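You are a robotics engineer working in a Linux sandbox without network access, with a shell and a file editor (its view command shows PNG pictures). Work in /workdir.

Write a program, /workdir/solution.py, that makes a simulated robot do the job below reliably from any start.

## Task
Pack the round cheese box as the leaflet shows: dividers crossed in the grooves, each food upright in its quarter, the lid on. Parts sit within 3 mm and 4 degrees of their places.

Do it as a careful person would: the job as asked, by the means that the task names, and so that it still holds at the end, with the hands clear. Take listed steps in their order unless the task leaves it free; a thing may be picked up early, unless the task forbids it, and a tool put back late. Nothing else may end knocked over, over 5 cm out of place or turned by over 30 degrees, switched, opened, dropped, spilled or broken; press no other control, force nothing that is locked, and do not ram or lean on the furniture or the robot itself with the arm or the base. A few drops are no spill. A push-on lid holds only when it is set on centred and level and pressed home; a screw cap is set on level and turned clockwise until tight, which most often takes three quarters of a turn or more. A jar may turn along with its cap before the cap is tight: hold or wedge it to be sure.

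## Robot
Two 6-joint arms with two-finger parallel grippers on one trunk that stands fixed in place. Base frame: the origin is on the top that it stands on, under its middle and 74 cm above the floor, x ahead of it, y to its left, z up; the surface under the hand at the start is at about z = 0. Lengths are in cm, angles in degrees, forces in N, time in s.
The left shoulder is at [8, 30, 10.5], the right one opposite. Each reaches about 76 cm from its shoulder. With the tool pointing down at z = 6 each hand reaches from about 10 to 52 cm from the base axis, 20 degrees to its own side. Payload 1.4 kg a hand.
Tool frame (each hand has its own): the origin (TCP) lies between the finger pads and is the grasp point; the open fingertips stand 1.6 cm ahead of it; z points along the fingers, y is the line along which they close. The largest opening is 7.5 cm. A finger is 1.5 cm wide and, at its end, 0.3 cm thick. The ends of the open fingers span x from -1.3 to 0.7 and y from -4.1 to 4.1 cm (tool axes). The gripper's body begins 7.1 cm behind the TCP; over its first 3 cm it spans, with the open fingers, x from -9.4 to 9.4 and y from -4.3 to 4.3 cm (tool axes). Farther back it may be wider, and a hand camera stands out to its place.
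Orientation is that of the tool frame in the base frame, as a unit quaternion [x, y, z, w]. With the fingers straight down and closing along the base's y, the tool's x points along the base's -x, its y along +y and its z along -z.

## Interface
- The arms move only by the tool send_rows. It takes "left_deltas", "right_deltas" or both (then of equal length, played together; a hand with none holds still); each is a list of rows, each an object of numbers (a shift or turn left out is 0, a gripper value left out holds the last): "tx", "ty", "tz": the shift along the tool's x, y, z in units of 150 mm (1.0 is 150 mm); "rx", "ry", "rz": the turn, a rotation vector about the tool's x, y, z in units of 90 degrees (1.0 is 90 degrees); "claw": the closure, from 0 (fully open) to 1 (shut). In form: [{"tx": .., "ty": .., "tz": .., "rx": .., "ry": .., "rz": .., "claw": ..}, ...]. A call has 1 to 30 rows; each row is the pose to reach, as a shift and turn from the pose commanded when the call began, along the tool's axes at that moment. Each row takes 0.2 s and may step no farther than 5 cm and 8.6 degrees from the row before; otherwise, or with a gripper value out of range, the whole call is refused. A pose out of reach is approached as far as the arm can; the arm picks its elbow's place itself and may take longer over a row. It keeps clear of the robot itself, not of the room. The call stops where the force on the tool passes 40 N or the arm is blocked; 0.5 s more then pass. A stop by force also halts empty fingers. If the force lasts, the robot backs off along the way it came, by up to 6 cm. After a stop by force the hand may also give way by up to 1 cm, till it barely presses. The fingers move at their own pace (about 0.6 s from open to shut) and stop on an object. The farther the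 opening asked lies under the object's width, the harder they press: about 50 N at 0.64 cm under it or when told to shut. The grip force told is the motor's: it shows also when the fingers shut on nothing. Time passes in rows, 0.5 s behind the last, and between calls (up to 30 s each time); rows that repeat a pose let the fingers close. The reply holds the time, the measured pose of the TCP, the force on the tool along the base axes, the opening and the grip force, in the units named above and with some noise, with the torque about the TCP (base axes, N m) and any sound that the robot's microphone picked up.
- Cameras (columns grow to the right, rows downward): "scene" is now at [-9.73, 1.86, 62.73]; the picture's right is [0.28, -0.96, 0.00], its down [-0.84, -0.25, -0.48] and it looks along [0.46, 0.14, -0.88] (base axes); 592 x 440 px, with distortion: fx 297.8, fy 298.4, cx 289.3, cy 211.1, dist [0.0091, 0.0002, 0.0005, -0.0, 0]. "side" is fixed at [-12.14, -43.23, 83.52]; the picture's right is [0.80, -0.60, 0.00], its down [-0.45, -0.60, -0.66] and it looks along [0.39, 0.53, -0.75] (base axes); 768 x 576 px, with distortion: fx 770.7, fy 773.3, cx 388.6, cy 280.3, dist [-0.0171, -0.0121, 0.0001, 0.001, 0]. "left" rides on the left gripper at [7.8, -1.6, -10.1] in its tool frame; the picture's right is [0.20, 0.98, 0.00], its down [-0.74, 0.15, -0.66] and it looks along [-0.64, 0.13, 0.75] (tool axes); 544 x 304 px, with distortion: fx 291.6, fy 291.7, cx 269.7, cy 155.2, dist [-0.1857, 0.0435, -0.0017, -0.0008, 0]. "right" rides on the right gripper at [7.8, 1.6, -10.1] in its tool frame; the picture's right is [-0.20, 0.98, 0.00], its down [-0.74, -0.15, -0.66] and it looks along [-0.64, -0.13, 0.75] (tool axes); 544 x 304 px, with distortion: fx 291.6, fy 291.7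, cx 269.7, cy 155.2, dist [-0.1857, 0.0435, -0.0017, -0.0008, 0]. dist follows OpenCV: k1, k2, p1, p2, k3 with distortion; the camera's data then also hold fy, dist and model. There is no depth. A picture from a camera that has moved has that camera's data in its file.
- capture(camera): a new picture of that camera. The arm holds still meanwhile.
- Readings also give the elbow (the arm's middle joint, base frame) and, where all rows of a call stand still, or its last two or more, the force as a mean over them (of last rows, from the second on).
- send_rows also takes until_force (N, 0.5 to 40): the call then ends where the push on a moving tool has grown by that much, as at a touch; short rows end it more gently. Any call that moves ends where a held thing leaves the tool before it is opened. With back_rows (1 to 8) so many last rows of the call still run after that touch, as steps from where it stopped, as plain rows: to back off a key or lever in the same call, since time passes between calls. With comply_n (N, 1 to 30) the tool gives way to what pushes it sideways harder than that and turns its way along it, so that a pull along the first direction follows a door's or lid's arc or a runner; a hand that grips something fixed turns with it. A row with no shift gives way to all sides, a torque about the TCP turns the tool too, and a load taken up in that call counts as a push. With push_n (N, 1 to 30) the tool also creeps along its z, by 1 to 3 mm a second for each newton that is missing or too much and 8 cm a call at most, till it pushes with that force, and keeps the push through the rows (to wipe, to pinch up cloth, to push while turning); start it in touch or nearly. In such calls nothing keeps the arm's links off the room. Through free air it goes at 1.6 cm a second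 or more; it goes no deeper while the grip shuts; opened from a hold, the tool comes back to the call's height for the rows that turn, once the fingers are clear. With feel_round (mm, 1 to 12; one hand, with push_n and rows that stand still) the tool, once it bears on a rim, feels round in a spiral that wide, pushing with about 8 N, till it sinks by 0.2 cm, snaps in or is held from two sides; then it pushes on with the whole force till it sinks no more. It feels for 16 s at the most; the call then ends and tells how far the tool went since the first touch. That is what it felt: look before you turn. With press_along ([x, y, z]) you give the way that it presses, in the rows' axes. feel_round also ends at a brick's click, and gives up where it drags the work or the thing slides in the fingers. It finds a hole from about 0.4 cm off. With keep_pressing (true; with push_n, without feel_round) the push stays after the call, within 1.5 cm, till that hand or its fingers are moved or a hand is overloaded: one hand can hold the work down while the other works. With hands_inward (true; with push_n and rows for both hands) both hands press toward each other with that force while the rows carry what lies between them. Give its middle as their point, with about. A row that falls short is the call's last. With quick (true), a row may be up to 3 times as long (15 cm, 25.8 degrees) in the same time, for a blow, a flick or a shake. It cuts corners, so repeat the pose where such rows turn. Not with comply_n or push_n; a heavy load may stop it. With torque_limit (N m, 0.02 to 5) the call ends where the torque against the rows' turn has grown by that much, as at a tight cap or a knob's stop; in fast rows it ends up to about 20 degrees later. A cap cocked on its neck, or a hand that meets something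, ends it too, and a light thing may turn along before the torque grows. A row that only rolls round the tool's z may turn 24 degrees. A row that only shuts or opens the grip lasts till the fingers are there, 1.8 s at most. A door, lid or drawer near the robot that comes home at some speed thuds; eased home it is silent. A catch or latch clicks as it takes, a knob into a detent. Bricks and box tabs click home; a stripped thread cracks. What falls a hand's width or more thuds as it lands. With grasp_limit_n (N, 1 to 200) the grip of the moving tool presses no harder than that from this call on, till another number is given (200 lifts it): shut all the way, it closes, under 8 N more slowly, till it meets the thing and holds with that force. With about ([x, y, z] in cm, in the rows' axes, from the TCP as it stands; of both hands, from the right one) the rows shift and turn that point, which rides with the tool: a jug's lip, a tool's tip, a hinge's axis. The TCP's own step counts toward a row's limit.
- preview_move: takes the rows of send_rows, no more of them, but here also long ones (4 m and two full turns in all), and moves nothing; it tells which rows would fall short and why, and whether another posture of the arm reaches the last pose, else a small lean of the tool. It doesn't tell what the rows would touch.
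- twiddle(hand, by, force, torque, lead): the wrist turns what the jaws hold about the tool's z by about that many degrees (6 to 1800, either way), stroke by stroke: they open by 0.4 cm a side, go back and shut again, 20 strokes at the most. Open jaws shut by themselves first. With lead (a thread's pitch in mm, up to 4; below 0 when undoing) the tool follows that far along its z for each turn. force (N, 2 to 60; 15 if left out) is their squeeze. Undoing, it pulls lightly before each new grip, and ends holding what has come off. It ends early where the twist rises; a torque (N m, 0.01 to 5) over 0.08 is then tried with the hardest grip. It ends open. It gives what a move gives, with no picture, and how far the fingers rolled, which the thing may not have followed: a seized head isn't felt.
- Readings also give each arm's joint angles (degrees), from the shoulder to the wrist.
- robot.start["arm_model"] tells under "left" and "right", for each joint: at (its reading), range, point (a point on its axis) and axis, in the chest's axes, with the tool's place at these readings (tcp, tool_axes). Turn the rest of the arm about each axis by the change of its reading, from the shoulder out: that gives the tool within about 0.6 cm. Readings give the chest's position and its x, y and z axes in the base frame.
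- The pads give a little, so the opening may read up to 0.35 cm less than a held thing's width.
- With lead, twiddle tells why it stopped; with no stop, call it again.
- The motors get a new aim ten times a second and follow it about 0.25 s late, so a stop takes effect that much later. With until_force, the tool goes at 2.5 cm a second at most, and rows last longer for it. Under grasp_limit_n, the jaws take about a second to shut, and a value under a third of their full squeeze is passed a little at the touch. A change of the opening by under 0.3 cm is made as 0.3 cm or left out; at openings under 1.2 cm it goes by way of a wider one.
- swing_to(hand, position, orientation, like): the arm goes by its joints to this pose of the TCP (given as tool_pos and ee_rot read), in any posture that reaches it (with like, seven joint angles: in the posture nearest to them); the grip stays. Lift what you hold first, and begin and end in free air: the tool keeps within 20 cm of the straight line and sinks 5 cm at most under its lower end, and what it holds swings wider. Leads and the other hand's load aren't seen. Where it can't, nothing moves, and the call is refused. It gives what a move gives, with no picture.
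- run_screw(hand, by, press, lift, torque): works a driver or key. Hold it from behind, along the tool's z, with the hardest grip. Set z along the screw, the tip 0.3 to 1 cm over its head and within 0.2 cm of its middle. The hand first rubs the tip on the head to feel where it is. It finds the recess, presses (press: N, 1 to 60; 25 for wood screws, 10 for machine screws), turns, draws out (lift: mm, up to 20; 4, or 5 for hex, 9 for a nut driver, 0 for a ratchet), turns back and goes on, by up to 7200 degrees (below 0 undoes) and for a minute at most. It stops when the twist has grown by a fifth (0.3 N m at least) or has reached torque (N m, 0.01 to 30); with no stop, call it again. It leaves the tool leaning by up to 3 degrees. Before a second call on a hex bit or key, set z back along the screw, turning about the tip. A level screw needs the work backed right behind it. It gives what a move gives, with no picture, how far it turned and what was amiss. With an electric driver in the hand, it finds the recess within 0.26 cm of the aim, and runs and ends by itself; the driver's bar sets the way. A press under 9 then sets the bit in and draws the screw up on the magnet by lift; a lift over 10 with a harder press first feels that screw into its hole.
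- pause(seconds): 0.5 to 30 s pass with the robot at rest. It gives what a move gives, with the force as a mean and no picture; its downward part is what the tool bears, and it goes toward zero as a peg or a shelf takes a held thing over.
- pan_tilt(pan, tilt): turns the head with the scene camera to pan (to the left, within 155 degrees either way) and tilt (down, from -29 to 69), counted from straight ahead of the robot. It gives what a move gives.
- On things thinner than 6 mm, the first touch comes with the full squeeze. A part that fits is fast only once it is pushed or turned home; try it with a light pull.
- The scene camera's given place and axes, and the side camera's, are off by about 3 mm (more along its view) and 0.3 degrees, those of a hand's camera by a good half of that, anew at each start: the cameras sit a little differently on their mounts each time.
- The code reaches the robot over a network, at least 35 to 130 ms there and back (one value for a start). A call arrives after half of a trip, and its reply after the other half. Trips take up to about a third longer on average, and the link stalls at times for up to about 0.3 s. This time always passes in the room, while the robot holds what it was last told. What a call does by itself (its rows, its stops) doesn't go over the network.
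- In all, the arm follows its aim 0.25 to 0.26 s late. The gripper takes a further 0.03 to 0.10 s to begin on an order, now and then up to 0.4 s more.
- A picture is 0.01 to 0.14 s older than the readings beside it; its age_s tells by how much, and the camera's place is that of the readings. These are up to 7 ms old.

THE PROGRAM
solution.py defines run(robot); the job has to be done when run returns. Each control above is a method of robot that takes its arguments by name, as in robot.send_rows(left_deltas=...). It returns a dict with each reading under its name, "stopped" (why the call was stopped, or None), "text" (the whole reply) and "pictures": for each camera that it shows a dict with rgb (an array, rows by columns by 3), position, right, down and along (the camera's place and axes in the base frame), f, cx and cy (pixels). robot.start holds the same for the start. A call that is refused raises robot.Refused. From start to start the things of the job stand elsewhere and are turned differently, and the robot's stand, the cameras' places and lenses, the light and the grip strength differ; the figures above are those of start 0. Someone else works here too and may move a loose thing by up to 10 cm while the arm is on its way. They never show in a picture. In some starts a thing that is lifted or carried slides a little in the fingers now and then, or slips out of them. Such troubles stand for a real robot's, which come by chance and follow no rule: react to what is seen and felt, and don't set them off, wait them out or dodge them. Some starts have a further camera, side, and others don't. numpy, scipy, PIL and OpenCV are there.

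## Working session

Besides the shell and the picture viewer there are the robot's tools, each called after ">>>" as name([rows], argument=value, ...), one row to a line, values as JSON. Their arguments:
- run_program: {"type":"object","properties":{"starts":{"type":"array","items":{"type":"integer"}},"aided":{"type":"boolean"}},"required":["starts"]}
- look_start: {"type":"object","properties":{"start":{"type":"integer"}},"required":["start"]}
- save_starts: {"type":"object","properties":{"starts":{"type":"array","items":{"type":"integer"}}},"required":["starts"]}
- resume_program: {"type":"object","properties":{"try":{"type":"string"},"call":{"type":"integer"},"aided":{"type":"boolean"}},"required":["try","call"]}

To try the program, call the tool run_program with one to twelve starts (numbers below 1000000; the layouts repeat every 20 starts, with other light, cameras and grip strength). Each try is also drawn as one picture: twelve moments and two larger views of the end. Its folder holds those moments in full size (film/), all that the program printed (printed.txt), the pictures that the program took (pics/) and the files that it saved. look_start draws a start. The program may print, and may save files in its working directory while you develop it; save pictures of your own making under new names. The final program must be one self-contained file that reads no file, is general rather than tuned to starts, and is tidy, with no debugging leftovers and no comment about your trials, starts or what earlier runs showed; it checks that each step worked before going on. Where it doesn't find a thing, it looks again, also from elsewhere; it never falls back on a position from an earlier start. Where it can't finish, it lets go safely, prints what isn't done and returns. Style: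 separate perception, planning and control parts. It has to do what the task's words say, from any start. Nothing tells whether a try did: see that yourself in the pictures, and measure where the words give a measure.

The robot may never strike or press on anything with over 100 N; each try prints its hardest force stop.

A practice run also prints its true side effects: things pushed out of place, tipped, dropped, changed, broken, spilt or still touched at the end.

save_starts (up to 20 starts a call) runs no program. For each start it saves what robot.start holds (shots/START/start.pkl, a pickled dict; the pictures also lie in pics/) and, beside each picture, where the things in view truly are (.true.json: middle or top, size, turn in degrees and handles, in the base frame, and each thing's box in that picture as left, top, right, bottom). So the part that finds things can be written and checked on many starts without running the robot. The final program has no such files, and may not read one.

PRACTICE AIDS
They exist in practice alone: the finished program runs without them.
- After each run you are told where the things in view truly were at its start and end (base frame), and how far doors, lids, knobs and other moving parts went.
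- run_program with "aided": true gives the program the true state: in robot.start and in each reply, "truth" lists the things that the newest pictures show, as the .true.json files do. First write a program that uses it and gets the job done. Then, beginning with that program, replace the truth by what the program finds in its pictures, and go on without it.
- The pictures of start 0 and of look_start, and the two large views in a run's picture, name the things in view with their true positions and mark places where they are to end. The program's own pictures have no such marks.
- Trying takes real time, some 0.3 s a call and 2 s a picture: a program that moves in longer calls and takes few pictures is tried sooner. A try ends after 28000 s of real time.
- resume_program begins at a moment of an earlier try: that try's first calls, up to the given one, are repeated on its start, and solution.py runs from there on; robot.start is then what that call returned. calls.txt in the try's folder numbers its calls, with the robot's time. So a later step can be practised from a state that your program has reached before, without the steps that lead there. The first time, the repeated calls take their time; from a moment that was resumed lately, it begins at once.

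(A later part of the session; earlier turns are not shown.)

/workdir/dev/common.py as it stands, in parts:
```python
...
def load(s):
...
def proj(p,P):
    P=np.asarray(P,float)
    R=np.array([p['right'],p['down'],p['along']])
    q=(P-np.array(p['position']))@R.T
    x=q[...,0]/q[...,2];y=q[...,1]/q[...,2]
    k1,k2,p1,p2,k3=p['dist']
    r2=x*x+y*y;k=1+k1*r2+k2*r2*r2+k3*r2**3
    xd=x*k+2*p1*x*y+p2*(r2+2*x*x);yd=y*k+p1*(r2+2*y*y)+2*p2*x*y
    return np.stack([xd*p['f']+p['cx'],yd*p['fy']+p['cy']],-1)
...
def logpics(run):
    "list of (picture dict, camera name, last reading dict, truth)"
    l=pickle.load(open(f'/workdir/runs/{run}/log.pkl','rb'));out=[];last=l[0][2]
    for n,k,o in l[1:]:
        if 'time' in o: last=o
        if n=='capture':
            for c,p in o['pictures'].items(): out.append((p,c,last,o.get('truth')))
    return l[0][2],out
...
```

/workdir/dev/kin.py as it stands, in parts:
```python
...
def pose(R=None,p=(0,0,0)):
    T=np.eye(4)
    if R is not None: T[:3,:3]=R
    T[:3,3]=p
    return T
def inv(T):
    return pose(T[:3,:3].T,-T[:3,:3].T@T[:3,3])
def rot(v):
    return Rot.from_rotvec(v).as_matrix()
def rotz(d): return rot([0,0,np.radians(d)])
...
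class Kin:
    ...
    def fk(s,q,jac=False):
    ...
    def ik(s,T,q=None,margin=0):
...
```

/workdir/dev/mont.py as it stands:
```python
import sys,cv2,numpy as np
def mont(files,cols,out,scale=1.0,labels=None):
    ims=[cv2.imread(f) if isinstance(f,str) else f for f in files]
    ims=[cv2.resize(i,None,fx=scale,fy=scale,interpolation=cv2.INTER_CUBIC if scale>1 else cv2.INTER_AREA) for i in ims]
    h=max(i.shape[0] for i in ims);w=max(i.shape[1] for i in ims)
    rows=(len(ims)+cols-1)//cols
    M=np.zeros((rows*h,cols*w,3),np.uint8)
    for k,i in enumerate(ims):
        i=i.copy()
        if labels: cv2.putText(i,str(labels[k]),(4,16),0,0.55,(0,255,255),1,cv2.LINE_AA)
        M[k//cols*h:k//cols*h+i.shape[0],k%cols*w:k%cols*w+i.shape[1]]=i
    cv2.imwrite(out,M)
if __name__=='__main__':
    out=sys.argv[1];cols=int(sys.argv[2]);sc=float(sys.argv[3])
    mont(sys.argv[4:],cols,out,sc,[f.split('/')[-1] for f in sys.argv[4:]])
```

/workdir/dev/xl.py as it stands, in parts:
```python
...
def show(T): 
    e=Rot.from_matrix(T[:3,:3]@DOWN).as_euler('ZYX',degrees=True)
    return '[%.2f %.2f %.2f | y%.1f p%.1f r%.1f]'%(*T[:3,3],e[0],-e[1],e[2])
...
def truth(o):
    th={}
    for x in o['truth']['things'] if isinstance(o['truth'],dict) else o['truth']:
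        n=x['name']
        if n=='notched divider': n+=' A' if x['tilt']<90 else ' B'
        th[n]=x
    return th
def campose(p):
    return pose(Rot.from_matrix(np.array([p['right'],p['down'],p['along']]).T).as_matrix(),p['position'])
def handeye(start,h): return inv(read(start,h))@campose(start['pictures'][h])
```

>>> run_program(starts=[1,3,14], aided=true)

```text
start 1: the program ran to its end; ended at 44 s after 78 calls; force stops 0; side effects: none; picture: runs/004_start1/film.png
truly, at the start (base frame, cm): round cheese box middle [31.4, 9.9, 2.8], turned -83.0 degrees; notched divider middle [39.0, -14.5, 2.6], turned -74.0 degrees; notched divider middle [43.3, -13.3, 2.6], turned -74.0 degrees; waxed cheddar truckle middle [24.9, -23.9, 2.3], turned -74.0 degrees; cracker stack middle [22.1, -14.3, 2.5], turned -74.0 degrees; herb goat cheese middle [33.2, -21.4, 2.2], turned -74.0 degrees; fig chutney jar middle [30.4, -11.8, 2.6], turned -74.0 degrees; round box lid middle [34.7, 37.0, 2.4], turned -89.0 degrees; lid tray middle [34.7, 37.0, 0.6], turned -89.0 degrees; picnic tray middle [32.6, -16.4, 1.0], turned -74.0 degrees; picnic cheese box leaflet middle [61.4, 10.8, 13.3], turned -93.0 degrees
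truly, at the end (base frame, cm): round cheese box middle [31.4, 9.9, 2.8], turned -83.0 degrees; notched divider middle [39.0, -14.5, 2.6], turned -74.0 degrees; notched divider middle [43.3, -13.3, 2.6], turned -74.0 degrees; waxed cheddar truckle middle [24.9, -23.9, 2.3], turned -74.0 degrees; cracker stack middle [22.1, -14.3, 2.5], turned -74.0 degrees; herb goat cheese middle [33.2, -21.4, 2.2], turned -74.0 degrees; fig chutney jar middle [30.4, -11.8, 2.6], turned -74.0 degrees; round box lid middle [34.7, 37.0, 2.4], turned -89.0 degrees; lid tray middle [34.7, 37.0, 0.6], turned -89.0 degrees; picnic tray middle [32.6, -16.4, 1.0], turned -74.0 degrees; green napkin middle [22.9, 79.6, 2.0], its own corners [[13.5, 75.9, 0.1], [18.8, 86.7, 0.1], [20.7, 83.2, 2.9], [32.3, 69.1, 0.1]], 25% lying open
eft [33.73 15.00 10.82 | y-120.0 p20.0 r0.0] -> [33.75 14.94 10.66 | y-119.6 p20.0 r-0.3] None 17.1
swing left [29.66 11.86 12.25 | y-60.0 p-0.0 r0.0] -> [29.66 11.98 12.23 | y-59.9 p0.1 r-0.1] None 18.4
swing left [28.91 10.72 12.25 | y-30.0 p-0.0 r0.0] -> [28.78 10.73 12.26 | y-30.9 p-0.0 r-0.3] None 19.4
swing left [28.00 42.00 12.00 | y0.0 p-0.0 r0.0] -> [28.23 42.13 11.98 | y0.1 p0.5 r0.6] None 20.9
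swing right [28.00 -12.00 13.00 | y30.0 p15.0 r0.0] -> [28.20 -11.91 13.03 | y29.9 p14.9 r0.1] None 22.1
swing right [27.29 4.24 12.08 | y60.0 p20.0 r0.0] -> [27.36 4.02 12.06 | y59.3 p20.0 r-0.1] None 23.1
swing right [23.51 -1.13 13.89 | y60.0 p30.0 r0.0] -> [23.71 -1.00 13.83 | y60.0 p29.6 r-0.1] None 24.2
swing right [30.67 3.76 12.65 | y90.0 p15.0 r0.0] -> [30.50 3.73 12.78 | y90.1 p14.9 r-0.1] None 25.6
swing right [30.67 1.47 10.73 | y90.0 p30.0 r0.0] -> [30.68 1.60 10.63 | y90.1 p29.5 r0.1] None 26.8
swing right [33.84 4.22 12.65 | y120.0 p15.0 r0.0] -> [33.85 4.09 12.79 | y119.6 p15.6 r0.0] None 28.1
skip right 150 0 0
swing right [25.01 7.05 12.08 | y30.0 p20.0 r0.0] -> [25.08 7.07 11.94 | y30.2 p19.7 r-0.3] None 29.6
swing right [24.44 10.63 12.08 | y0.0 p20.0 r0.0] -> [24.53 10.61 12.22 | y-0.2 p20.3 r0.5] None 30.6
swing right [22.97 10.63 10.73 | y0.0 p30.0 r0.0] -> [22.98 10.62 10.48 | y0.4 p29.7 r-0.4] None 31.6
swing right [30.63 2.47 11.69 | y60.0 p20.0 r20.0] -> [30.57 2.51 11.41 | y59.9 p19.3 r19.7] None 32.9
swing right [24.25 6.35 11.22 | y60.0 p20.0 r-20.0] -> [24.27 6.49 10.93 | y60.3 p19.5 r-20.0] None 34.0
swing right [27.29 4.24 12.08 | y60.0 p20.0 r0.0] -> [27.22 4.28 11.89 | y59.6 p19.5 r-0.0] None 35.2
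swing right [29.93 -19.37 14.79 | y60.0 p-0.0 r0.0] -> [30.09 -19.18 14.71 | y60.2 p-0.0 r-0.5] None 36.3
swing right [31.77 -20.30 14.79 | y90.0 p-0.0 r0.0] -> [31.83 -20.21 14.73 | y90.0 p-0.2 r0.0] None 37.3
swing right [31.77 -24.10 12.74 | y90.0 p20.0 r0.0] -> [31.87 -24.11 12.77 | y89.8 p19.5 r0.3] None 38.3
swing right [28.81 -17.64 14.79 | y30.0 p-0.0 r0.0] -> [28.76 -17.67 14.70 | y30.1 p0.4 r0.2] None 39.6
swing right [26.71 -15.57 13.93 | y0.0 p10.0 r0.0] -> [26.77 -15.55 13.95 | y0.2 p9.8 r-0.0] None 40.6
swing right [28.62 -11.98 13.93 | y-40.0 p10.0 r0.0] -> [28.58 -12.04 13.92 | y-39.7 p9.8 r0.1] None 41.7
swing right [32.74 -12.41 14.79 | y-80.0 p-0.0 r0.0] -> [32.67 -12.41 14.69 | y-79.5 p0.3 r0.5] None 42.7
swing right [28.00 -36.00 12.00 | y0.0 p-0.0 r0.0] -> [28.02 -36.08 12.02 | y-0.2 p-0.2 r-0.3] None 44.2

start 3: the program ran to its end; ended at 44 s after 78 calls; force stops 0; side effects: none; picture: runs/004_start3/film.png
truly, at the start (base frame, cm): round cheese box middle [30.7, 10.2, 2.8], turned -94.0 degrees; notched divider middle [39.7, -17.1, 2.6], turned -91.0 degrees; notched divider middle [44.2, -17.2, 2.6], turned -91.0 degrees; waxed cheddar truckle middle [23.4, -21.8, 2.3], turned -91.0 degrees; cracker stack middle [23.6, -11.8, 2.5], turned -91.0 degrees; herb goat cheese middle [32.1, -22.0, 2.2], turned -91.0 degrees; fig chutney jar middle [32.3, -12.0, 2.6], turned -91.0 degrees; round box lid middle [33.1, 34.8, 2.4], turned -88.0 degrees; lid tray middle [33.1, 34.8, 0.6], turned -88.0 degrees; picnic tray middle [33.0, -17.0, 1.0], turned -91.0 degrees; picnic cheese box leaflet middle [59.8, 11.6, 13.3], turned -90.0 degrees
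truly, at the end (base frame, cm): round cheese box middle [30.7, 10.2, 2.8], turned -94.0 degrees; notched divider middle [39.7, -17.1, 2.6], turned -91.0 degrees; notched divider middle [44.2, -17.2, 2.6], turned -91.0 degrees; waxed cheddar truckle middle [23.4, -21.8, 2.3], turned -91.0 degrees; cracker stack middle [23.6, -11.8, 2.5], turned -91.0 degrees; herb goat cheese middle [32.1, -22.0, 2.2], turned -91.0 degrees; fig chutney jar middle [32.3, -12.0, 2.6], turned -91.0 degrees; round box lid middle [33.1, 34.8, 2.4], turned -88.0 degrees; lid tray middle [33.1, 34.8, 0.6], turned -88.0 degrees; picnic tray middle [33.0, -17.0, 1.0], turned -91.0 degrees; green napkin middle [22.9, 79.6, 2.0], its own corners [[13.5, 75.9, 0.1], [18.8, 86.7, 0.1], [20.7, 83.2, 2.9], [32.3, 69.1, 0.1]], 25% lying open; picnic cheese box leaflet middle [59.8, 11.6, 13.3], turned -90.0 degrees
 left [33.05 15.34 10.77 | y-120.0 p20.0 r0.0] -> [33.20 15.26 10.75 | y-120.1 p19.5 r-0.2] None 17.2
swing left [28.92 12.21 12.22 | y-60.0 p-0.0 r0.0] -> [28.85 12.26 12.18 | y-59.7 p0.1 r-0.4] None 18.5
swing left [28.15 11.05 12.22 | y-30.0 p-0.0 r0.0] -> [27.94 11.02 12.19 | y-30.6 p-0.1 r-0.0] None 19.5
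swing left [28.00 42.00 12.00 | y0.0 p-0.0 r0.0] -> [28.24 42.15 11.96 | y0.0 p-0.2 r0.6] None 21.0
swing right [28.00 -12.00 13.00 | y30.0 p15.0 r0.0] -> [28.20 -11.89 13.02 | y29.9 p14.9 r0.3] None 22.3
swing right [26.55 4.50 12.11 | y60.0 p20.0 r0.0] -> [26.60 4.32 12.16 | y59.6 p20.2 r-0.0] None 23.3
swing right [22.76 -0.88 13.89 | y60.0 p30.0 r0.0] -> [22.93 -0.71 13.96 | y59.8 p29.7 r0.1] None 24.4
swing right [29.95 4.01 12.69 | y90.0 p15.0 r0.0] -> [29.75 3.88 12.74 | y89.8 p14.9 r-0.3] None 25.7
swing right [29.95 1.71 10.75 | y90.0 p30.0 r0.0] -> [30.03 1.85 10.76 | y90.1 p29.8 r-0.2] None 26.9
swing right [33.15 4.46 12.69 | y120.0 p15.0 r0.0] -> [33.09 4.33 12.73 | y119.8 p15.1 r0.1] None 28.2
skip right 150 0 0
swing right [24.25 7.34 12.11 | y30.0 p20.0 r0.0] -> [24.35 7.32 11.90 | y30.0 p19.6 r0.1] None 29.6
swing right [23.69 10.95 12.11 | y0.0 p20.0 r0.0] -> [23.71 10.87 12.26 | y0.1 p20.0 r0.3] None 30.7
swing right [22.21 10.95 10.75 | y0.0 p30.0 r0.0] -> [22.16 11.07 10.46 | y0.5 p29.4 r-0.6] None 31.8
swing right [29.90 2.72 11.73 | y60.0 p20.0 r20.0] -> [29.85 2.78 11.60 | y60.0 p19.7 r19.7] None 33.2
swing right [23.50 6.62 11.25 | y60.0 p20.0 r-20.0] -> [23.56 6.73 11.31 | y60.0 p19.9 r-19.8] None 34.3
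swing right [26.55 4.50 12.11 | y60.0 p20.0 r0.0] -> [26.51 4.60 12.02 | y60.0 p19.9 r-0.2] None 35.2
swing right [30.30 -20.00 14.84 | y60.0 p-0.0 r0.0] -> [30.47 -19.86 14.83 | y60.3 p0.0 r-0.4] None 36.4
swing right [32.16 -20.95 14.84 | y90.0 p-0.0 r0.0] -> [32.17 -20.86 14.77 | y90.0 p-0.2 r0.0] None 37.4
swing right [32.16 -24.76 12.77 | y90.0 p20.0 r0.0] -> [32.28 -24.79 12.77 | y89.8 p19.6 r0.1] None 38.5
swing right [29.16 -18.24 14.84 | y30.0 p-0.0 r0.0] -> [29.05 -18.25 14.78 | y30.3 p0.4 r0.2] None 39.8
swing right [27.06 -16.16 13.97 | y0.0 p10.0 r0.0] -> [27.11 -16.15 14.03 | y0.4 p9.6 r-0.1] None 40.8
swing right [28.99 -12.53 13.97 | y-40.0 p10.0 r0.0] -> [28.94 -12.62 13.90 | y-40.2 p9.6 r0.1] None 41.9
swing right [33.15 -12.97 14.84 | y-80.0 p-0.0 r0.0] -> [33.07 -12.98 14.80 | y-79.7 p0.4 r0.4] None 42.9
swing right [28.00 -36.00 12.00 | y0.0 p-0.0 r0.0] -> [28.13 -36.07 12.06 | y-0.2 p-0.2 r-0.1] None 44.4

start 14: the program ran to its end; ended at 47 s after 72 calls; force stops 0; side effects: none; picture: runs/004_start14/film.png
truly, at the start (base frame, cm): round cheese box middle [28.1, 14.9, 2.8], turned -97.0 degrees; notched divider middle [36.8, -10.5, 2.6], turned -90.0 degrees; notched divider middle [41.3, -10.5, 2.6], turned -90.0 degrees; waxed cheddar truckle middle [20.6, -15.5, 2.3], turned -90.0 degrees; cracker stack middle [20.6, -5.5, 2.5], turned -90.0 degrees; herb goat cheese middle [29.3, -15.5, 2.2], turned -90.0 degrees; fig chutney jar middle [29.3, -5.5, 2.6], turned -90.0 degrees; round box lid middle [28.2, 39.8, 2.4], turned -87.0 degrees; lid tray middle [28.2, 39.8, 0.6], turned -87.0 degrees; picnic cheese box leaflet middle [57.0, 13.6, 13.3], turned -88.0 degrees; picnic tray middle [30.1, -10.5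, 1.0], turned -90.0 degrees
truly, at the end (base frame, cm): round cheese box middle [28.1, 14.9, 2.8], turned -97.0 degrees; notched divider middle [36.8, -10.5, 2.6], turned -90.0 degrees; notched divider middle [41.3, -10.5, 2.6], turned -90.0 degrees; waxed cheddar truckle middle [20.6, -15.5, 2.3], turned -90.0 degrees; cracker stack middle [20.6, -5.5, 2.5], turned -90.0 degrees; herb goat cheese middle [29.3, -15.5, 2.2], turned -90.0 degrees; fig chutney jar middle [29.3, -5.5, 2.6], turned -90.0 degrees; round box lid middle [28.2, 39.8, 2.4], turned -87.0 degrees; lid tray middle [28.2, 39.8, 0.6], turned -87.0 degrees; picnic tray middle [30.1, -10.5, 1.0], turned -90.0 degrees; picnic cheese box leaflet middle [57.0, 13.6, 13.3], turned -88.0 degrees; green napkin middle [17.9, 84.6, 2.0], its own corners [[8.5, 80.9, 0.1], [13.8, 91.7, 0.1], [15.7, 88.2, 2.9], [27.3, 74.1, 0.1]], 25% lying open
10.85 | y-90.1 p19.3 r0.1] None 16.4
swing left [28.64 16.45 10.52 | y-120.0 p-0.0 r0.0] -> [28.57 16.49 10.53 | y-119.8 p0.1 r0.4] None 17.6
swing left [27.31 14.14 10.62 | y-120.0 p-20.0 r0.0] -> [27.27 14.21 10.56 | y-120.1 p-19.5 r-0.1] None 18.8
swing left [30.45 19.97 10.84 | y-120.0 p20.0 r0.0] -> [30.70 19.94 10.75 | y-120.0 p19.8 r0.2] None 20.2
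swing left [26.39 16.86 12.27 | y-60.0 p-0.0 r0.0] -> [26.24 17.01 12.33 | y-60.1 p0.1 r-0.4] None 21.7
swing left [25.64 15.74 12.27 | y-30.0 p-0.0 r0.0] -> [25.46 15.71 12.26 | y-30.6 p-0.0 r-0.4] None 22.8
swing left [28.00 42.00 12.00 | y0.0 p-0.0 r0.0] -> [28.10 42.11 12.00 | y-0.0 p0.3 r0.5] None 24.5
swing right [28.00 -12.00 13.00 | y30.0 p15.0 r0.0] -> [28.14 -11.94 12.96 | y30.0 p14.9 r0.2] None 25.9
swing right [24.00 9.19 12.07 | y60.0 p20.0 r0.0] -> [23.98 9.01 12.04 | y59.6 p20.0 r-0.1] None 27.1
swing right [20.23 3.82 13.88 | y60.0 p30.0 r0.0] -> [20.35 3.98 13.89 | y59.9 p30.0 r0.0] None 28.4
swing right [27.40 8.72 12.65 | y90.0 p15.0 r0.0] -> [27.23 8.65 12.68 | y89.9 p15.2 r-0.1] None 30.0
swing right [27.40 6.44 10.72 | y90.0 p30.0 r0.0] -> [27.38 6.57 10.64 | y90.1 p29.9 r-0.3] None 31.4
skip right 120 15 0
skip right 150 0 0
swing right [21.69 12.01 12.07 | y30.0 p20.0 r0.0] -> [21.64 11.96 12.16 | y30.4 p20.0 r0.2] None 32.9
skip right 0 20 0
swing right [19.64 15.60 10.72 | y0.0 p30.0 r0.0] -> [19.64 15.58 10.74 | y0.2 p29.9 r0.3] None 34.1
swing right [27.34 7.43 11.68 | y60.0 p20.0 r20.0] -> [27.31 7.64 11.56 | y59.8 p19.8 r20.1] None 35.6
swing right [20.95 11.31 11.23 | y60.0 p20.0 r-20.0] -> [20.75 11.35 11.21 | y60.5 p20.1 r-19.7] None 36.9
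swing right [24.00 9.19 12.07 | y60.0 p20.0 r0.0] -> [24.01 9.24 12.00 | y60.1 p19.9 r-0.3] None 38.0
swing right [27.44 -13.51 14.79 | y60.0 p-0.0 r0.0] -> [27.57 -13.32 14.75 | y60.1 p-0.0 r-0.3] None 39.2
swing right [29.30 -14.44 14.79 | y90.0 p-0.0 r0.0] -> [29.32 -14.41 14.77 | y89.5 p-0.2 r-0.1] None 40.4
swing right [29.30 -18.23 12.74 | y90.0 p20.0 r0.0] -> [29.41 -18.11 12.77 | y89.9 p19.4 r0.3] None 41.6
swing right [26.29 -11.78 14.79 | y30.0 p-0.0 r0.0] -> [26.20 -11.87 14.81 | y30.3 p0.3 r0.1] None 43.0
swing right [24.18 -9.70 13.93 | y0.0 p10.0 r0.0] -> [24.29 -9.74 13.90 | y0.1 p9.6 r0.1] None 44.2
swing right [26.07 -6.08 13.93 | y-40.0 p10.0 r0.0] -> [26.01 -6.17 13.92 | y-39.5 p9.7 r0.2] None 45.5
skip right -80 0 0
swing right [28.00 -36.00 12.00 | y0.0 p-0.0 r0.0] -> [28.09 -36.05 11.96 | y-0.1 p-0.2 r-0.1] None 47.2
```

```bash
cd /workdir/dev
cat > per.py <<'E'
import cv2
from kin import *
class View:
    def __init__(s,pic):
        s.pose=pose(Rot.from_matrix(np.array([pic['right'],pic['down'],pic['along']]).T).as_matrix(),pic['position'])
        s.f=np.array([pic['f'],pic.get('fy',pic['f'])]);s.c=np.array([pic['cx'],pic['cy']]);s.dist=np.array(pic.get('dist',np.zeros(5)),float)
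        s.rgb=pic['rgb']
        r,g,b=np.moveaxis(np.log(cv2.GaussianBlur(s.rgb.astype(np.float32),(0,0),0.6)+20),2,0)
        s.tone=np.dstack([.3*r+.55*g+.15*b,r-g,g-b]).astype(np.float32)
        s.free=np.zeros(r.shape,np.uint8);s.free[2:-2,2:-2]=1
    def project(s,T,P):
        q=P@T[:3,:3].T+T[:3,3]
        z=np.maximum(q[...,2],0.5);x=q[...,0]/z;y=q[...,1]/z
        k1,k2,p1,p2,k3=s.dist;r2=np.minimum(x*x+y*y,4);k=1+r2*(k1+r2*(k2+r2*k3))
        return np.stack([x*k+2*p1*x*y+p2*(r2+2*x*x),y*k+p1*(r2+2*y*y)+2*p2*x*y],-1)*s.f+s.c
    def sample(s,im,uv,mode=cv2.INTER_LINEAR):
        uv=uv.astype(np.float32);return cv2.remap(im,uv[...,0],uv[...,1],mode)
    def hide(s,T,P,grow=5):
        m=np.zeros_like(s.free);cv2.fillConvexPoly(m,cv2.convexHull(np.round(s.project(T,P)).astype(np.int32)),1)
        s.free[cv2.dilate(m,np.ones((2*grow+1,)*2,np.uint8))>0]=0
FING=[(1.6,.6,-.5,.3),(-.9,.7,-3.1,.75),(-3,.7,-5.8,1.6),(-5.5,.7,-9,2.3),(-9,.7,-9,2.3)]
def hide_hand(v,H,w):
    for sg in (-1,1):
        for a,b in zip(FING,FING[1:]):
            v.hide(inv(H),np.array([(x,sg*(w/2+y),z) for z,x0,x1,t in (a,b) for x in (x0,x1) for y in (0,t)]))
    v.hide(inv(H),np.array([(x,y,z) for x in(.7,-3,-9) for y in (-5,-2.5,0,2.5,5) for z in (-6.5,-9)]))
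LUM=np.array([1.,0,0]);GREEN=np.array([.5,1,0])/1.12;ANY=np.zeros(3)
def edges(P,D,sign,tag):
    "points, directions to the side that has more of sign"
    n=len(P[0]);return np.c_[P[0],P[1],np.broadcast_to(D,(n,3)),np.tile(sign,(n,1)),np.full(n,tag)]
def ring(r,z,n):
    a=(np.arange(n)+.5)*2*np.pi/n;o=np.c_[np.cos(a),np.sin(a),0*a]
    return (o*r+[0,0,z],np.c_[-o[:,1],o[:,0],0*a]),o
def seg(a,b,n):
    a=np.array(a,float);b=np.array(b,float);return (a+(b-a)*((np.arange(n)+.5)/n)[:,None],np.tile((b-a)/np.linalg.norm(b-a),(n,1)))
G0=dict(ri=8.3,ro=8.7,b0=1.2,b1=3.2,rr=7.6,g0=.25,g1=.65,fl=.4,rb=8.7)
def box_edges(eye,g=G0,ribs=True):
    E=[]
    def inside(e):
        P=e[:,:3];t=(5.6-P[:,2])/(eye[2]-P[:,2]);return np.linalg.norm((P+(eye-P)*t[:,None])[:,:2],axis=1)<8.1
    P,o=ring(g['ri'],5.6,120);far=o@eye<6;e=edges(P,o,LUM,0);E.append(e[far])
    P,o=ring(g['ro'],5.6,120);E.append(edges(P,o,ANY,1))
    for z,d,t in ((g['b0'],-1,2),(g['b1'],1,3)):
        P,o=ring(g['rb'],z,120);E.append(edges(P,[0,0,d],GREEN,t)[o@eye>11])
    P,o=ring(g['ri'],g['fl'],60);e=edges(P,-o,LUM,4);E.append(e[inside(e)&(o@eye<5)])
    if ribs:
      for k in range(4):
        R=rotz(90*k);c=R.T@eye
        if c[0]>5.5: continue
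        for sg in (-1,1):
            for y,d,t in ((g['g0'],1,5),(g['g1'],-1,6)):
                P=seg(R@[g['rr'],sg*y,1.0],R@[g['rr'],sg*y,4.1],12);e=edges(P,R@[0,sg*d,0],LUM,t);E.append(e[inside(e)])
    return np.vstack(E)
def normals(v,T,E):
    uv=v.project(T,E[:,:3]);t=v.project(T,E[:,:3]+.01*E[:,3:6])-uv
    n=np.c_[-t[:,1],t[:,0]];n/=np.linalg.norm(n,axis=1)[:,None]+1e-12
    n*=np.where(((v.project(T,E[:,:3]+.01*E[:,6:9])-uv)*n).sum(1)<0,-1,1)[:,None]
    return uv,n
def strength(d,E):
    sg=E[:,None,9:12]
    return np.where(sg.any(-1),(d*sg).sum(-1),np.linalg.norm(d,axis=-1))
def match(v,T,E,reach):
    uv,n=normals(v,T,E)
    s=np.arange(-reach-1.5,reach+1.6,.5);S=uv[:,None]+s[None,:,None]*n[:,None];t=n[:,None,::-1]*[-1,1]
    prof=sum(v.sample(v.tone,S+k*t) for k in (-1.2,0,1.2))/3
    g=strength(prof[:,4:]-prof[:,:-4],E);s=s[2:-2]
    ok=v.sample(v.free,S[:,2:-2],cv2.INTER_NEAREST)>0
    m=g[:,1:-1];peak=(m>=g[:,:-2])&(m>g[:,2:])&ok[:,1:-1]
    sc=np.where(peak,np.sqrt(np.maximum(m,0))*np.exp(-.5*(s[1:-1]/reach)**2),0)
    i=sc.argmax(1);r=np.arange(len(E));a,b,c=g[r,i],g[r,i+1],g[r,i+2]
    off=s[i+1]+.25*(a-c)/np.minimum(a-2*b+c,-1e-6)
    w=np.where(sc[r,i]>0,np.clip((b-.025)/.08,0,1),0)
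    seen=ok[:,len(s)//2]
    return uv+np.where(w>0,off,0)[:,None]*n,n,w*seen,seen
def support(v,T,E,shifts,span=1.5):
    uv,n=normals(v,T,E);S=uv[:,None]+shifts[None]
    g=strength(v.sample(v.tone,S+span*n[:,None])-v.sample(v.tone,S-span*n[:,None]),E)
    return (np.clip(g,-.1,.2)*v.sample(v.free,S,cv2.INTER_NEAREST)).sum(0)
def twist(x): return pose(rot(np.radians(x[3:6])),x[:3])
def fit(terms,sigma,reaches,x=None):
    sigma=np.array(sigma,float);x=np.zeros(len(sigma)) if x is None else np.array(x,float)
    for reach in reaches:
        M=[]
        for v,model,place in terms:
            T=place(x);E=model(inv(T)[:3,3]);tg,n,w,seen=match(v,T,E,reach)
            M.append((v,place,E[seen],tg[seen],n[seen],w[seen]))
        w=np.concatenate([m[5] for m in M])
        res=lambda x:np.concatenate([((v.project(place(x),E[:,:3])-tg)*n).sum(1) for v,place,E,tg,n,_ in M])
        r=res(x);J=np.array([(res(x+d*1e-3)-r)/1e-3 for d in np.eye(len(x))]).T
        d=np.zeros(len(x))
        for c in np.geomspace(reach,max(.5,reach/5),8):
            k=w/(1+((r+J@d)/c)**2)**2/max(1,c)**2
            A=J.T@(J*k[:,None])+np.diag(sigma**-2)
            d=-np.linalg.solve(A,J.T@(k*r)+x/sigma**2)
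        x=x+d;r=r+J@d
    return x,np.linalg.inv(A),(w*(np.abs(r)<1)).sum()/max(1,len(r)),M,r
E
cat > e1.py <<'E'
import sys,time
from common import *
from per import *
import xl,kin
xl.__dict__.update(kin.__dict__)
from xl import *
from mont import mont
def draw(v,T,E,sc=1,col=(0,255,0),im=None):
    if im is None:
        im=v.rgb[...,::-1].copy();im[v.free==0]//=2;im=cv2.resize(im,None,fx=sc,fy=sc,interpolation=cv2.INTER_CUBIC)
    for q in v.project(T,E[:,:3]):
        if np.abs(q).max()<2000: cv2.circle(im,tuple(np.round((q+.5)*sc-.5).astype(int)),1 if sc>2 else 0,col,-1)
    return im
def locate(v,B,g=G0):
    T0=inv(v.pose)@B
    sh=np.mgrid[-50:51:2,-50:51:2].reshape(2,-1).T.astype(float)
    best=None
    for dz in (-1,0,1):
        T1=pose(None,T0[:3,3]/np.linalg.norm(T0[:3,3])*dz)@T0
        E=box_edges(inv(T1)[:3,3],g,False);sc=support(v,T1,E[E[:,12]!=1],sh,2.5);i=sc.argmax()
        if best is None or sc[i]>best[0]: best=(sc[i],dz,sh[i],T1)
    _,dz,d,T1=best
    x=np.r_[T1[:3,3]-T0[:3,3]+np.r_[d/v.f*T1[2,3],0],0,0,0]
    place=lambda x:pose(T0[:3,:3]@rot(np.radians(x[3:6])),T0[:3,3]+x[:3])
    x,*_=fit([(v,lambda e:box_edges(e,g,False),place)],[2,2,2,4,4,4],[8,6,4,3,2],x)
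    sc=[]
    for a in np.arange(-12,12.1,.5):
        T=place(x+[0,0,0,0,0,a]);E=box_edges(inv(T)[:3,3],g);E=E[E[:,12]>=5]
        sc.append((support(v,T,E,np.zeros((1,2)))[0] if len(E) else 0,a))
    x[5]+=max(sc)[1]
    x,C,q,M,r=fit([(v,lambda e:box_edges(e,g),place)],[2,2,2,4,4,6],[3,3,2,2,2],x)
    return place(x),C,q
if __name__=='__main__':
    run=sys.argv[1];st,P=logpics(run);th=truth(st);b=th['round cheese box']
    B=pose(rotz(b['yaw']),b['centre'][:2]+[0]);ims=[];out=[]
    for p,c,last,_ in P:
        if c=='scene' or np.linalg.norm(np.array(last[c+'_tool_pos'][:2])-B[:2,3])>17: continue
        v=View(p);H=handeye(st,c);hide_hand(v,H,7.5)
        T,C,q=locate(v,B)
        true=B@inv(T)@inv(H);rd=v.pose@inv(H)
        print(c[0],show(rd),'dp',np.round(true[:3,3]-rd[:3,3],2),'dr',np.round(np.degrees(Rot.from_matrix(true[:3,:3]@rd[:3,:3].T).as_rotvec()),1),'sd',np.round(np.sqrt(np.diag(C))[3:],1),'q%.2f'%q)
        ims.append(draw(v,T,box_edges(inv(T)[:3,3])));out.append((p,c,last,T))
    pickle.dump(out,open(f'fit_{run}.pkl','wb'))
    mont(ims[::2][:12],3,'m0.png')
E
time python3 e1.py 004_start14
```

```text
l [25.80 15.51 12.23 | y-30.2 p-0.1 r-0.4] dp [-0.28 -0.17 -0.1 ] dr [-1.4 -0.5  3.2] sd [0.3 0.2 0.2] q0.75
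l [26.47 14.53 10.75 | y-0.5 p0.2 r-0.3] dp [-0.32 -0.27 -0.07] dr [-1.1 -1.1  2.4] sd [0.3 0.3 0.2] q0.77
l [26.10 13.20 12.01 | y29.7 p-0.2 r0.3] dp [-0.21 -0.2   0.  ] dr [-1.5 -1.1  2.7] sd [0.3 0.3 0.2] q0.78
l [27.53 13.27 10.57 | y59.7 p0.0 r0.4] dp [-0.14 -0.18  0.04] dr [-1.2 -1.3  2.8] sd [0.3 0.3 0.2] q0.75
l [28.95 15.72 10.70 | y60.1 p-19.4 r-0.5] dp [0.05 0.05 0.12] dr [-0.7 -1.1  2.8] sd [0.4 0.5 0.1] q0.72
l [25.66 9.82 10.73 | y59.9 p19.9 r0.1] dp [ 0.22 -0.57  0.32] dr [-2.9 -0.4  4.9] sd [0.2 0.2 0.2] q0.50
l [22.51 14.31 10.92 | y0.1 p20.1 r-0.0] dp [-0.32 -0.32 -0.01] dr [-2.2 -0.3  2.4] sd [0.1 0.2 0.2] q0.72
l [23.32 11.33 10.64 | y0.0 p14.9 r19.9] dp [-0.28 -0.15 -0.3 ] dr [-2.7 -1.   3.1] sd [0.1 0.1 0.2] q0.87
l [23.46 17.63 10.94 | y0.2 p14.8 r-19.6] dp [-0.15 -0.16  0.35] dr [-1.3  0.1  2. ] sd [0.2 0.2 0.2] q0.82
l [17.98 19.42 13.71 | y-29.5 p24.4 r-0.4] dp [-0.43 -0.23  0.23] dr [-2.1  0.3  1.9] sd [0.1 0.2 0.2] q0.81
l [25.37 18.36 11.63 | y-60.0 p9.5 r-0.1] dp [-0.4  -0.23  0.07] dr [-1.2 -0.2  2.8] sd [0.2 0.2 0.2] q0.84
l [27.76 16.58 10.57 | y-89.7 p0.4 r-0.1] dp [-0.5  -0.   -0.14] dr [-1.6 -1.   2.8] sd [0.3 0.3 0.2] q0.86
l [27.71 20.45 10.88 | y-90.0 p19.4 r0.0] dp [-0.33 -0.04  0.12] dr [-0.9 -0.5  2.6] sd [0.1 0.1 0.2] q0.72
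l [28.56 16.46 10.53 | y-119.7 p0.1 r0.3] dp [-0.88  0.21  0.23] dr [-1.  -2.2  3.8] sd [0.3 0.4 0.2] q0.61
l [27.26 14.16 10.56 | y-120.2 p-19.4 r-0.0] dp [-0.43 -0.17 -0.01] dr [-0.2 -1.2  1.7] sd [0.5 0.4 0.1] q0.59
l [30.73 19.96 10.74 | y-119.9 p19.8 r-0.0] dp [-0.22 -0.02  0.13] dr [-0.4 -0.9  2.5] sd [0.2 0.1 0.2] q0.76
l [26.26 16.97 12.34 | y-60.1 p0.1 r-0.4] dp [-0.4  -0.16 -0.1 ] dr [-1.3 -0.6  3.1] sd [0.3 0.3 0.2] q0.84
l [25.51 15.78 12.26 | y-30.4 p-0.0 r-0.2] dp [-0.33 -0.29 -0.06] dr [-1.3 -0.5  3. ] sd [0.3 0.2 0.2] q0.74
r [24.01 9.08 12.06 | y59.6 p20.1 r-0.1] dp [-0.49 -0.21 -0.23] dr [-1.   0.1 -0.2] sd [0.2 0.1 0.2] q0.92
r [20.40 4.04 13.88 | y60.0 p29.9 r-0.0] dp [-0.43 -0.36 -0.12] dr [-0.9 -0.  -0.4] sd [0.2 0.1 0.3] q0.91
r [27.28 8.71 12.68 | y89.9 p15.2 r-0.1] dp [-0.35 -0.31 -0.08] dr [-1.4 -0.  -0.7] sd [0.2 0.1 0.2] q0.89
r [27.38 6.64 10.64 | y90.1 p30.0 r-0.3] dp [-0.3  -0.47 -0.17] dr [-1.3 -0.1 -0.3] sd [0.2 0.1 0.2] q0.83
r [21.77 11.98 12.22 | y30.2 p20.1 r0.3] dp [-0.49 -0.07 -0.35] dr [-0.8 -0.1 -0.1] sd [0.1 0.2 0.2] q0.91
r [19.65 15.59 10.75 | y0.3 p29.9 r0.2] dp [-0.43  0.1  -0.38] dr [-0.7 -0.1 -0.3] sd [0.1 0.1 0.2] q0.80
r [27.43 7.51 11.51 | y59.5 p19.7 r19.9] dp [-0.3  -0.21 -0.13] dr [-1.1 -0.1 -0.2] sd [0.1 0.1 0.2] q0.86
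r [20.80 11.39 11.25 | y60.5 p20.2 r-19.8] dp [-0.56 -0.15 -0.35] dr [-1.   0.1 -0. ] sd [0.1 0.1 0.2] q0.91
r [24.07 9.30 12.00 | y60.1 p20.0 r-0.3] dp [-0.28 -0.33 -0.24] dr [-1.1 -0.  -0.5] sd [0.1 0.1 0.2] q0.90
real	0m4.958s
user	0m4.851s
sys	0m0.496s
```

View /workdir/dev/m0.png

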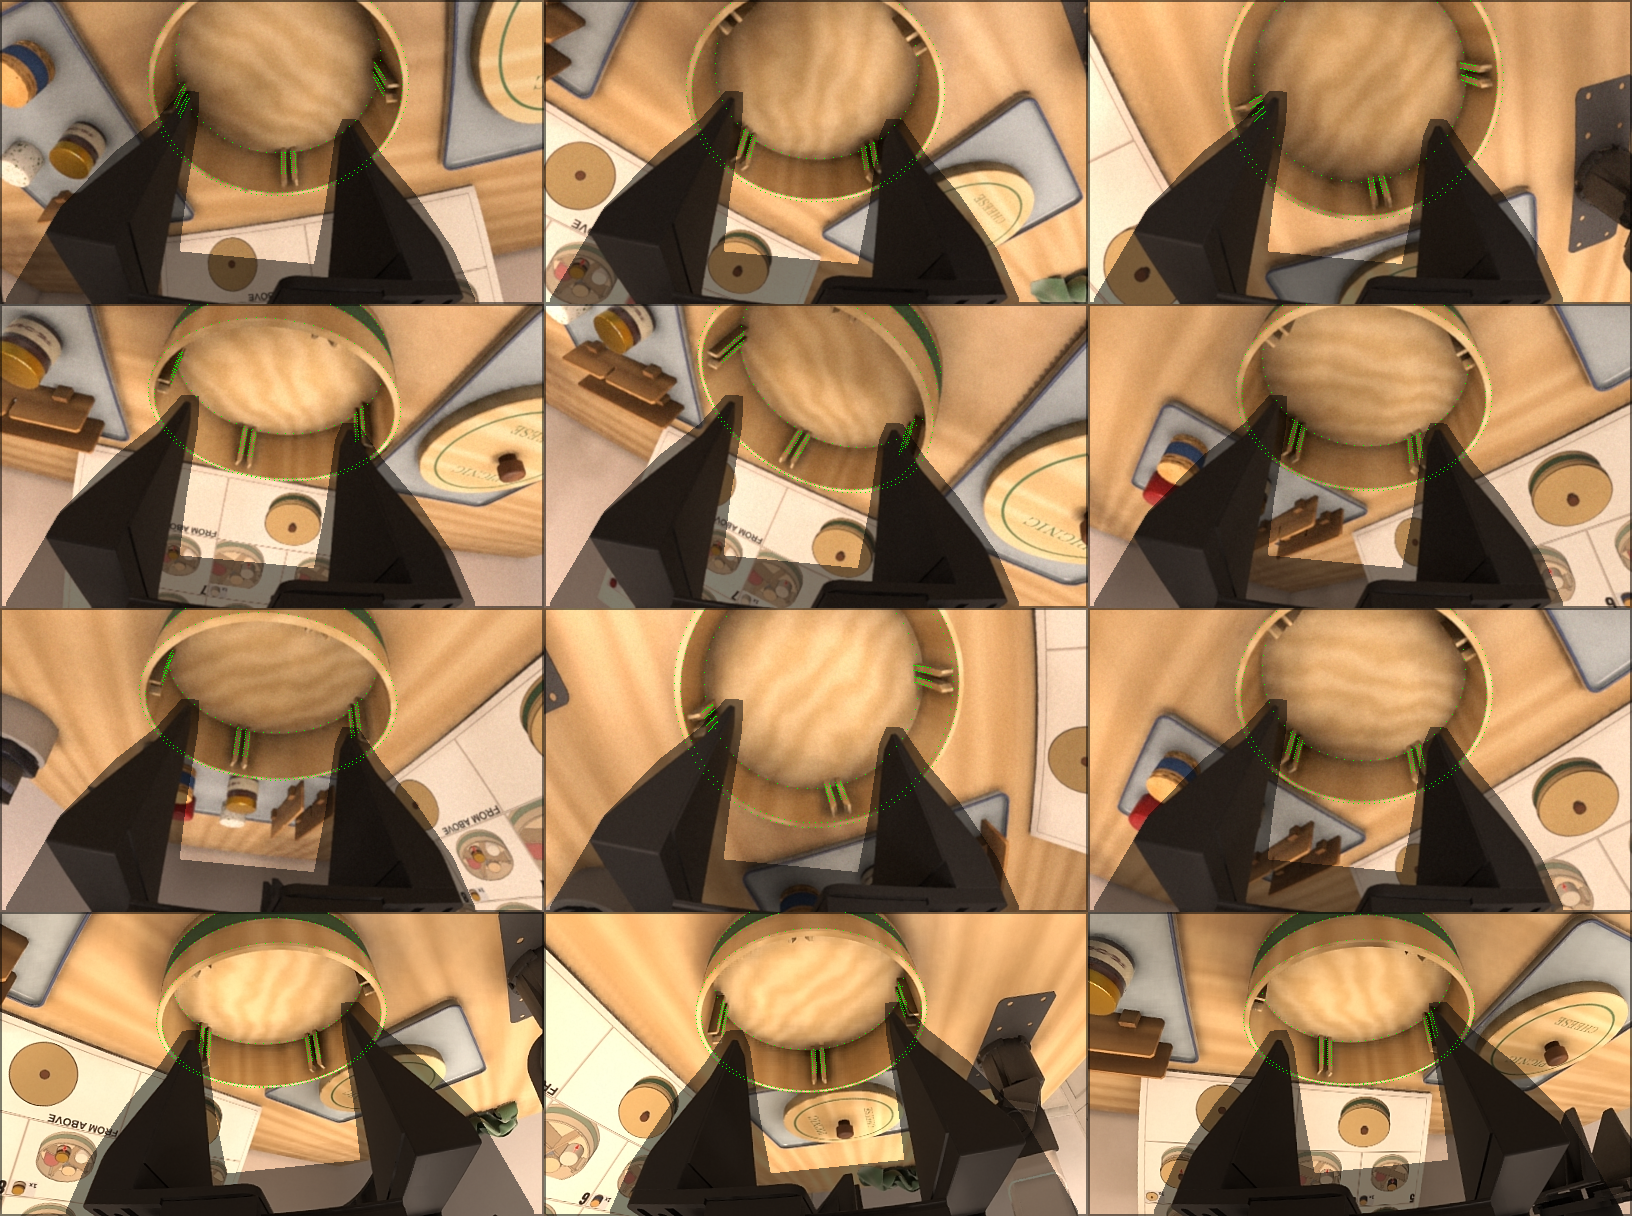

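```bash
cd /workdir/dev; python3 e1.py 004_start1 > /dev/null; python3 e1.py 004_start3 >/dev/null; cat > e2.py <<'E'
from e1 import *
from scipy.optimize import least_squares
from scipy.sparse import lil_matrix
np.set_printoptions(precision=2,suppress=True,linewidth=160)
g=dict(G0);keys=[k for k in g if k!='ro']
D=[]
for run in ('004_start1','004_start3','004_start14'):
    st,_=logpics(run)
    for p,c,last,T in pickle.load(open(f'fit_{run}.pkl','rb')):
        v=View(p);hide_hand(v,handeye(st,c),7.5);D.append([v,T,run,c,last,p])
def moved(E,g,g2):
    P=E[:,:3].copy();t=E[:,12]
    def rad(m,r): P[m,:2]*=(r/np.linalg.norm(P[m,:2],axis=1))[:,None]
    rad((t==0)|(t==4),g2['ri']);rad((t==2)|(t==3),g2['rb']);P[t==2,2]=g2['b0'];P[t==3,2]=g2['b1'];P[t==4,2]=g2['fl']
    m=t>=5;Q=P[m,:2];big=np.abs(Q)>3;P[m,:2]=np.sign(Q)*np.where(big,g2['rr'],np.where(t[m]==5,g2['g0'],g2['g1'])[:,None])
    return P
for it in range(5):
    A=np.zeros((len(keys),)*2);b=np.zeros(len(keys));qs=[];R={}
    for d in D:
        v,T=d[:2];place=lambda x:T@twist(x)
        x,C,q,M,r=fit([(v,lambda e:box_edges(e,g),place)],[2,2,2,4,4,6],[3,2]);T=d[1]=place(x);qs.append(q)
        _,_,E,tg,n,w=M[0]
        f=lambda x,g2:((v.project(T@twist(x),moved(E,g,g2))-tg)*n).sum(1)
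        r=f(np.zeros(6),g);J=np.array([(f(e*1e-3,g)-r)/1e-3 for e in np.eye(6)]).T
        K=np.array([(f(np.zeros(6),{**g,k:g[k]+1e-3})-r)/1e-3 for k in keys]).T
        k=np.sqrt(w/(1+(r/.7)**2)**2)[:,None];J=J*k;K=K*k
        K=K-J@np.linalg.lstsq(J,K,rcond=None)[0];A+=K.T@K;b+=K.T@(r*k[:,0])
        for t in range(7): R.setdefault(t,[]).extend(r[(E[:,12]==t)&(w>.5)])
    dg=-np.linalg.solve(A,b);g={**g,**{k:g[k]+d for k,d in zip(keys,dg)}}
print({k:round(float(x),3) for k,x in g.items()},np.mean(qs));print({t:(len(r),round(1.48*float(np.median(np.abs(r))),2)) for t,r in R.items()})
pickle.dump([d[1:] for d in D],open('fit_all.pkl','wb'))
E
python3 e2.py
cat > e3.py <<'E'
from e1 import *
from scipy.optimize import least_squares
np.set_printoptions(precision=2,suppress=True,linewidth=160)
D=pickle.load(open('fit_all.pkl','rb'))
for run in ('004_start1','004_start3','004_start14'):
  st,_=logpics(run);b=truth(st)['round cheese box'];B=pose(rotz(b['yaw']),b['centre'][:2]+[0])
  for h in ('left','right'):
    K=Kin(st,h);H=handeye(st,h);S=[d for d in D if d[1]==run and d[2]==h]
    rd=[campose(d[4])@inv(H) for d in S];tr=[B@inv(d[0])@inv(H) for d in S]
    Q=[K.ik(T,np.array(d[3][h+'_joint angles'])[K.idx])[0] for T,d in zip(rd,S)]
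    for name,sig in (('const',[1e-3]*6+[1]*3+[4]*3+[1e-3]*6),('const+tool',[1e-3]*6+[1]*3+[4]*3+[.2]*3+[3]*3),('joints',[3]*6+[2]*3+[1e-3]*3+[.2]*3+[.2]*3)):
        def res(x):
            o=[]
            for q,T,U in zip(Q,rd,tr):
                F=K.fk(q+x[:6]);F=pose(rot(np.radians(x[9:12]))@F[:3,:3],F[:3,3]+x[6:9])@twist(x[12:18])
                o.append(np.r_[F[:3,3]-U[:3,3],np.degrees(Rot.from_matrix(F[:3,:3]@U[:3,:3].T).as_rotvec())])
            return np.array(o)
        x=least_squares(lambda x:np.r_[(res(x)/[.1,.1,.1,.3,.3,.3]).ravel(),x/sig],np.zeros(18),loss='soft_l1').x
        print(run,h,name,'rms',np.sqrt((res(x)**2).mean(0)),x if name=='joints' else '')
    print('   fk vs reading',np.mean([T[:3,3]-K.fk(np.array(d[3][h+'_joint angles'])[K.idx])[:3,3] for T,d in zip(rd,S)],0),np.std([T[:3,3]-K.fk(np.array(d[3][h+'_joint angles'])[K.idx])[:3,3] for T,d in zip(rd,S)],0))
E
python3 e3.py
```

```text
{'ri': 8.321, 'ro': 8.7, 'b0': 1.346, 'b1': 3.235, 'rr': 7.54, 'g0': 0.224, 'g1': 0.721, 'fl': 0.501, 'rb': 8.746} 0.8120350632323483
{0: (4271, 0.23), 1: (6408, 0.5), 2: (876, 0.2), 3: (1329, 0.27), 4: (2017, 0.34), 5: (4192, 0.25), 6: (3810, 0.22)}
004_start1 left const rms [0.45 0.49 0.43 1.81 0.81 1.37] 
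004_start1 left const+tool rms [0.3  0.33 0.41 1.82 0.76 1.36] 
004_start1 left joints rms [0.25 0.32 0.3  1.9  0.76 1.15] [-1.79  0.36 -1.27 -0.98 -3.28  1.92 -1.48  0.03 -0.09  0.   -0.    0.    0.35 -0.1  -0.   -0.13  0.05 -0.  ]
   fk vs reading [ 0.01  0.   -0.01] [0.03 0.03 0.01]
004_start1 right const rms [0.15 0.15 0.11 0.53 0.6  0.13] 
004_start1 right const+tool rms [0.08 0.06 0.12 0.07 0.09 0.14] 
004_start1 right joints rms [0.07 0.06 0.13 0.1  0.13 0.17] [ 0.17  0.67  0.74 -1.21  0.66 -3.21 -0.28 -0.04  0.35 -0.   -0.   -0.   -0.   -0.05 -0.07  0.05  0.31 -0.01]
   fk vs reading [-0.02  0.06  0.01] [0.05 0.06 0.04]
004_start3 left const rms [0.34 0.36 0.31 1.7  1.24 1.8 ] 
004_start3 left const+tool rms [0.28 0.32 0.31 1.31 0.87 1.86] 
004_start3 left joints rms [0.29 0.29 0.38 1.08 0.81 1.83] [ 1.07  0.2  -2.29  0.16  2.57  3.12 -0.76  0.11 -0.68  0.    0.    0.    0.11  0.08 -0.03  0.07  0.01 -0.02]
   fk vs reading [ 0.01 -0.   -0.01] [0.05 0.04 0.03]
004_start3 right const rms [0.17 0.14 0.15 0.54 0.26 0.36] 
004_start3 right const+tool rms [0.11 0.05 0.14 0.14 0.23 0.36] 
004_start3 right joints rms [0.1  0.07 0.1  0.13 0.24 0.35] [ 0.06  1.17  0.4  -1.68 -0.09  2.1  -0.43 -0.65  0.78 -0.   -0.   -0.   -0.07  0.05 -0.32  0.14  0.27  0.  ]
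   fk vs reading [-0.   -0.01  0.04] [0.02 0.03 0.02]
004_start14 left const rms [0.23 0.14 0.16 0.59 0.85 0.47] 
004_start14 left const+tool rms [0.14 0.1  0.15 0.4  0.66 0.46] 
004_start14 left joints rms [0.12 0.09 0.09 0.32 0.69 0.42] [-0.23 -0.16 -0.57 -0.87 -0.68  2.5  -0.7   0.35 -0.17  0.   -0.    0.    0.    0.01  0.1  -0.11  0.26 -0.01]
   fk vs reading [-0.01 -0.01  0.02] [0.04 0.07 0.03]
004_start14 right const rms [0.1  0.16 0.1  0.16 0.08 0.14] 
004_start14 right const+tool rms [0.06 0.05 0.08 0.07 0.06 0.15] 
004_start14 right joints rms [0.06 0.06 0.07 0.11 0.15 0.15] [ 0.06  1.03  0.25 -0.59  0.5   0.19 -0.3  -0.23  0.48 -0.   -0.   -0.    0.2   0.17 -0.2   0.03  0.11 -0.01]
   fk vs reading [0.05 0.02 0.02] [0.05 0.06 0.04]
```

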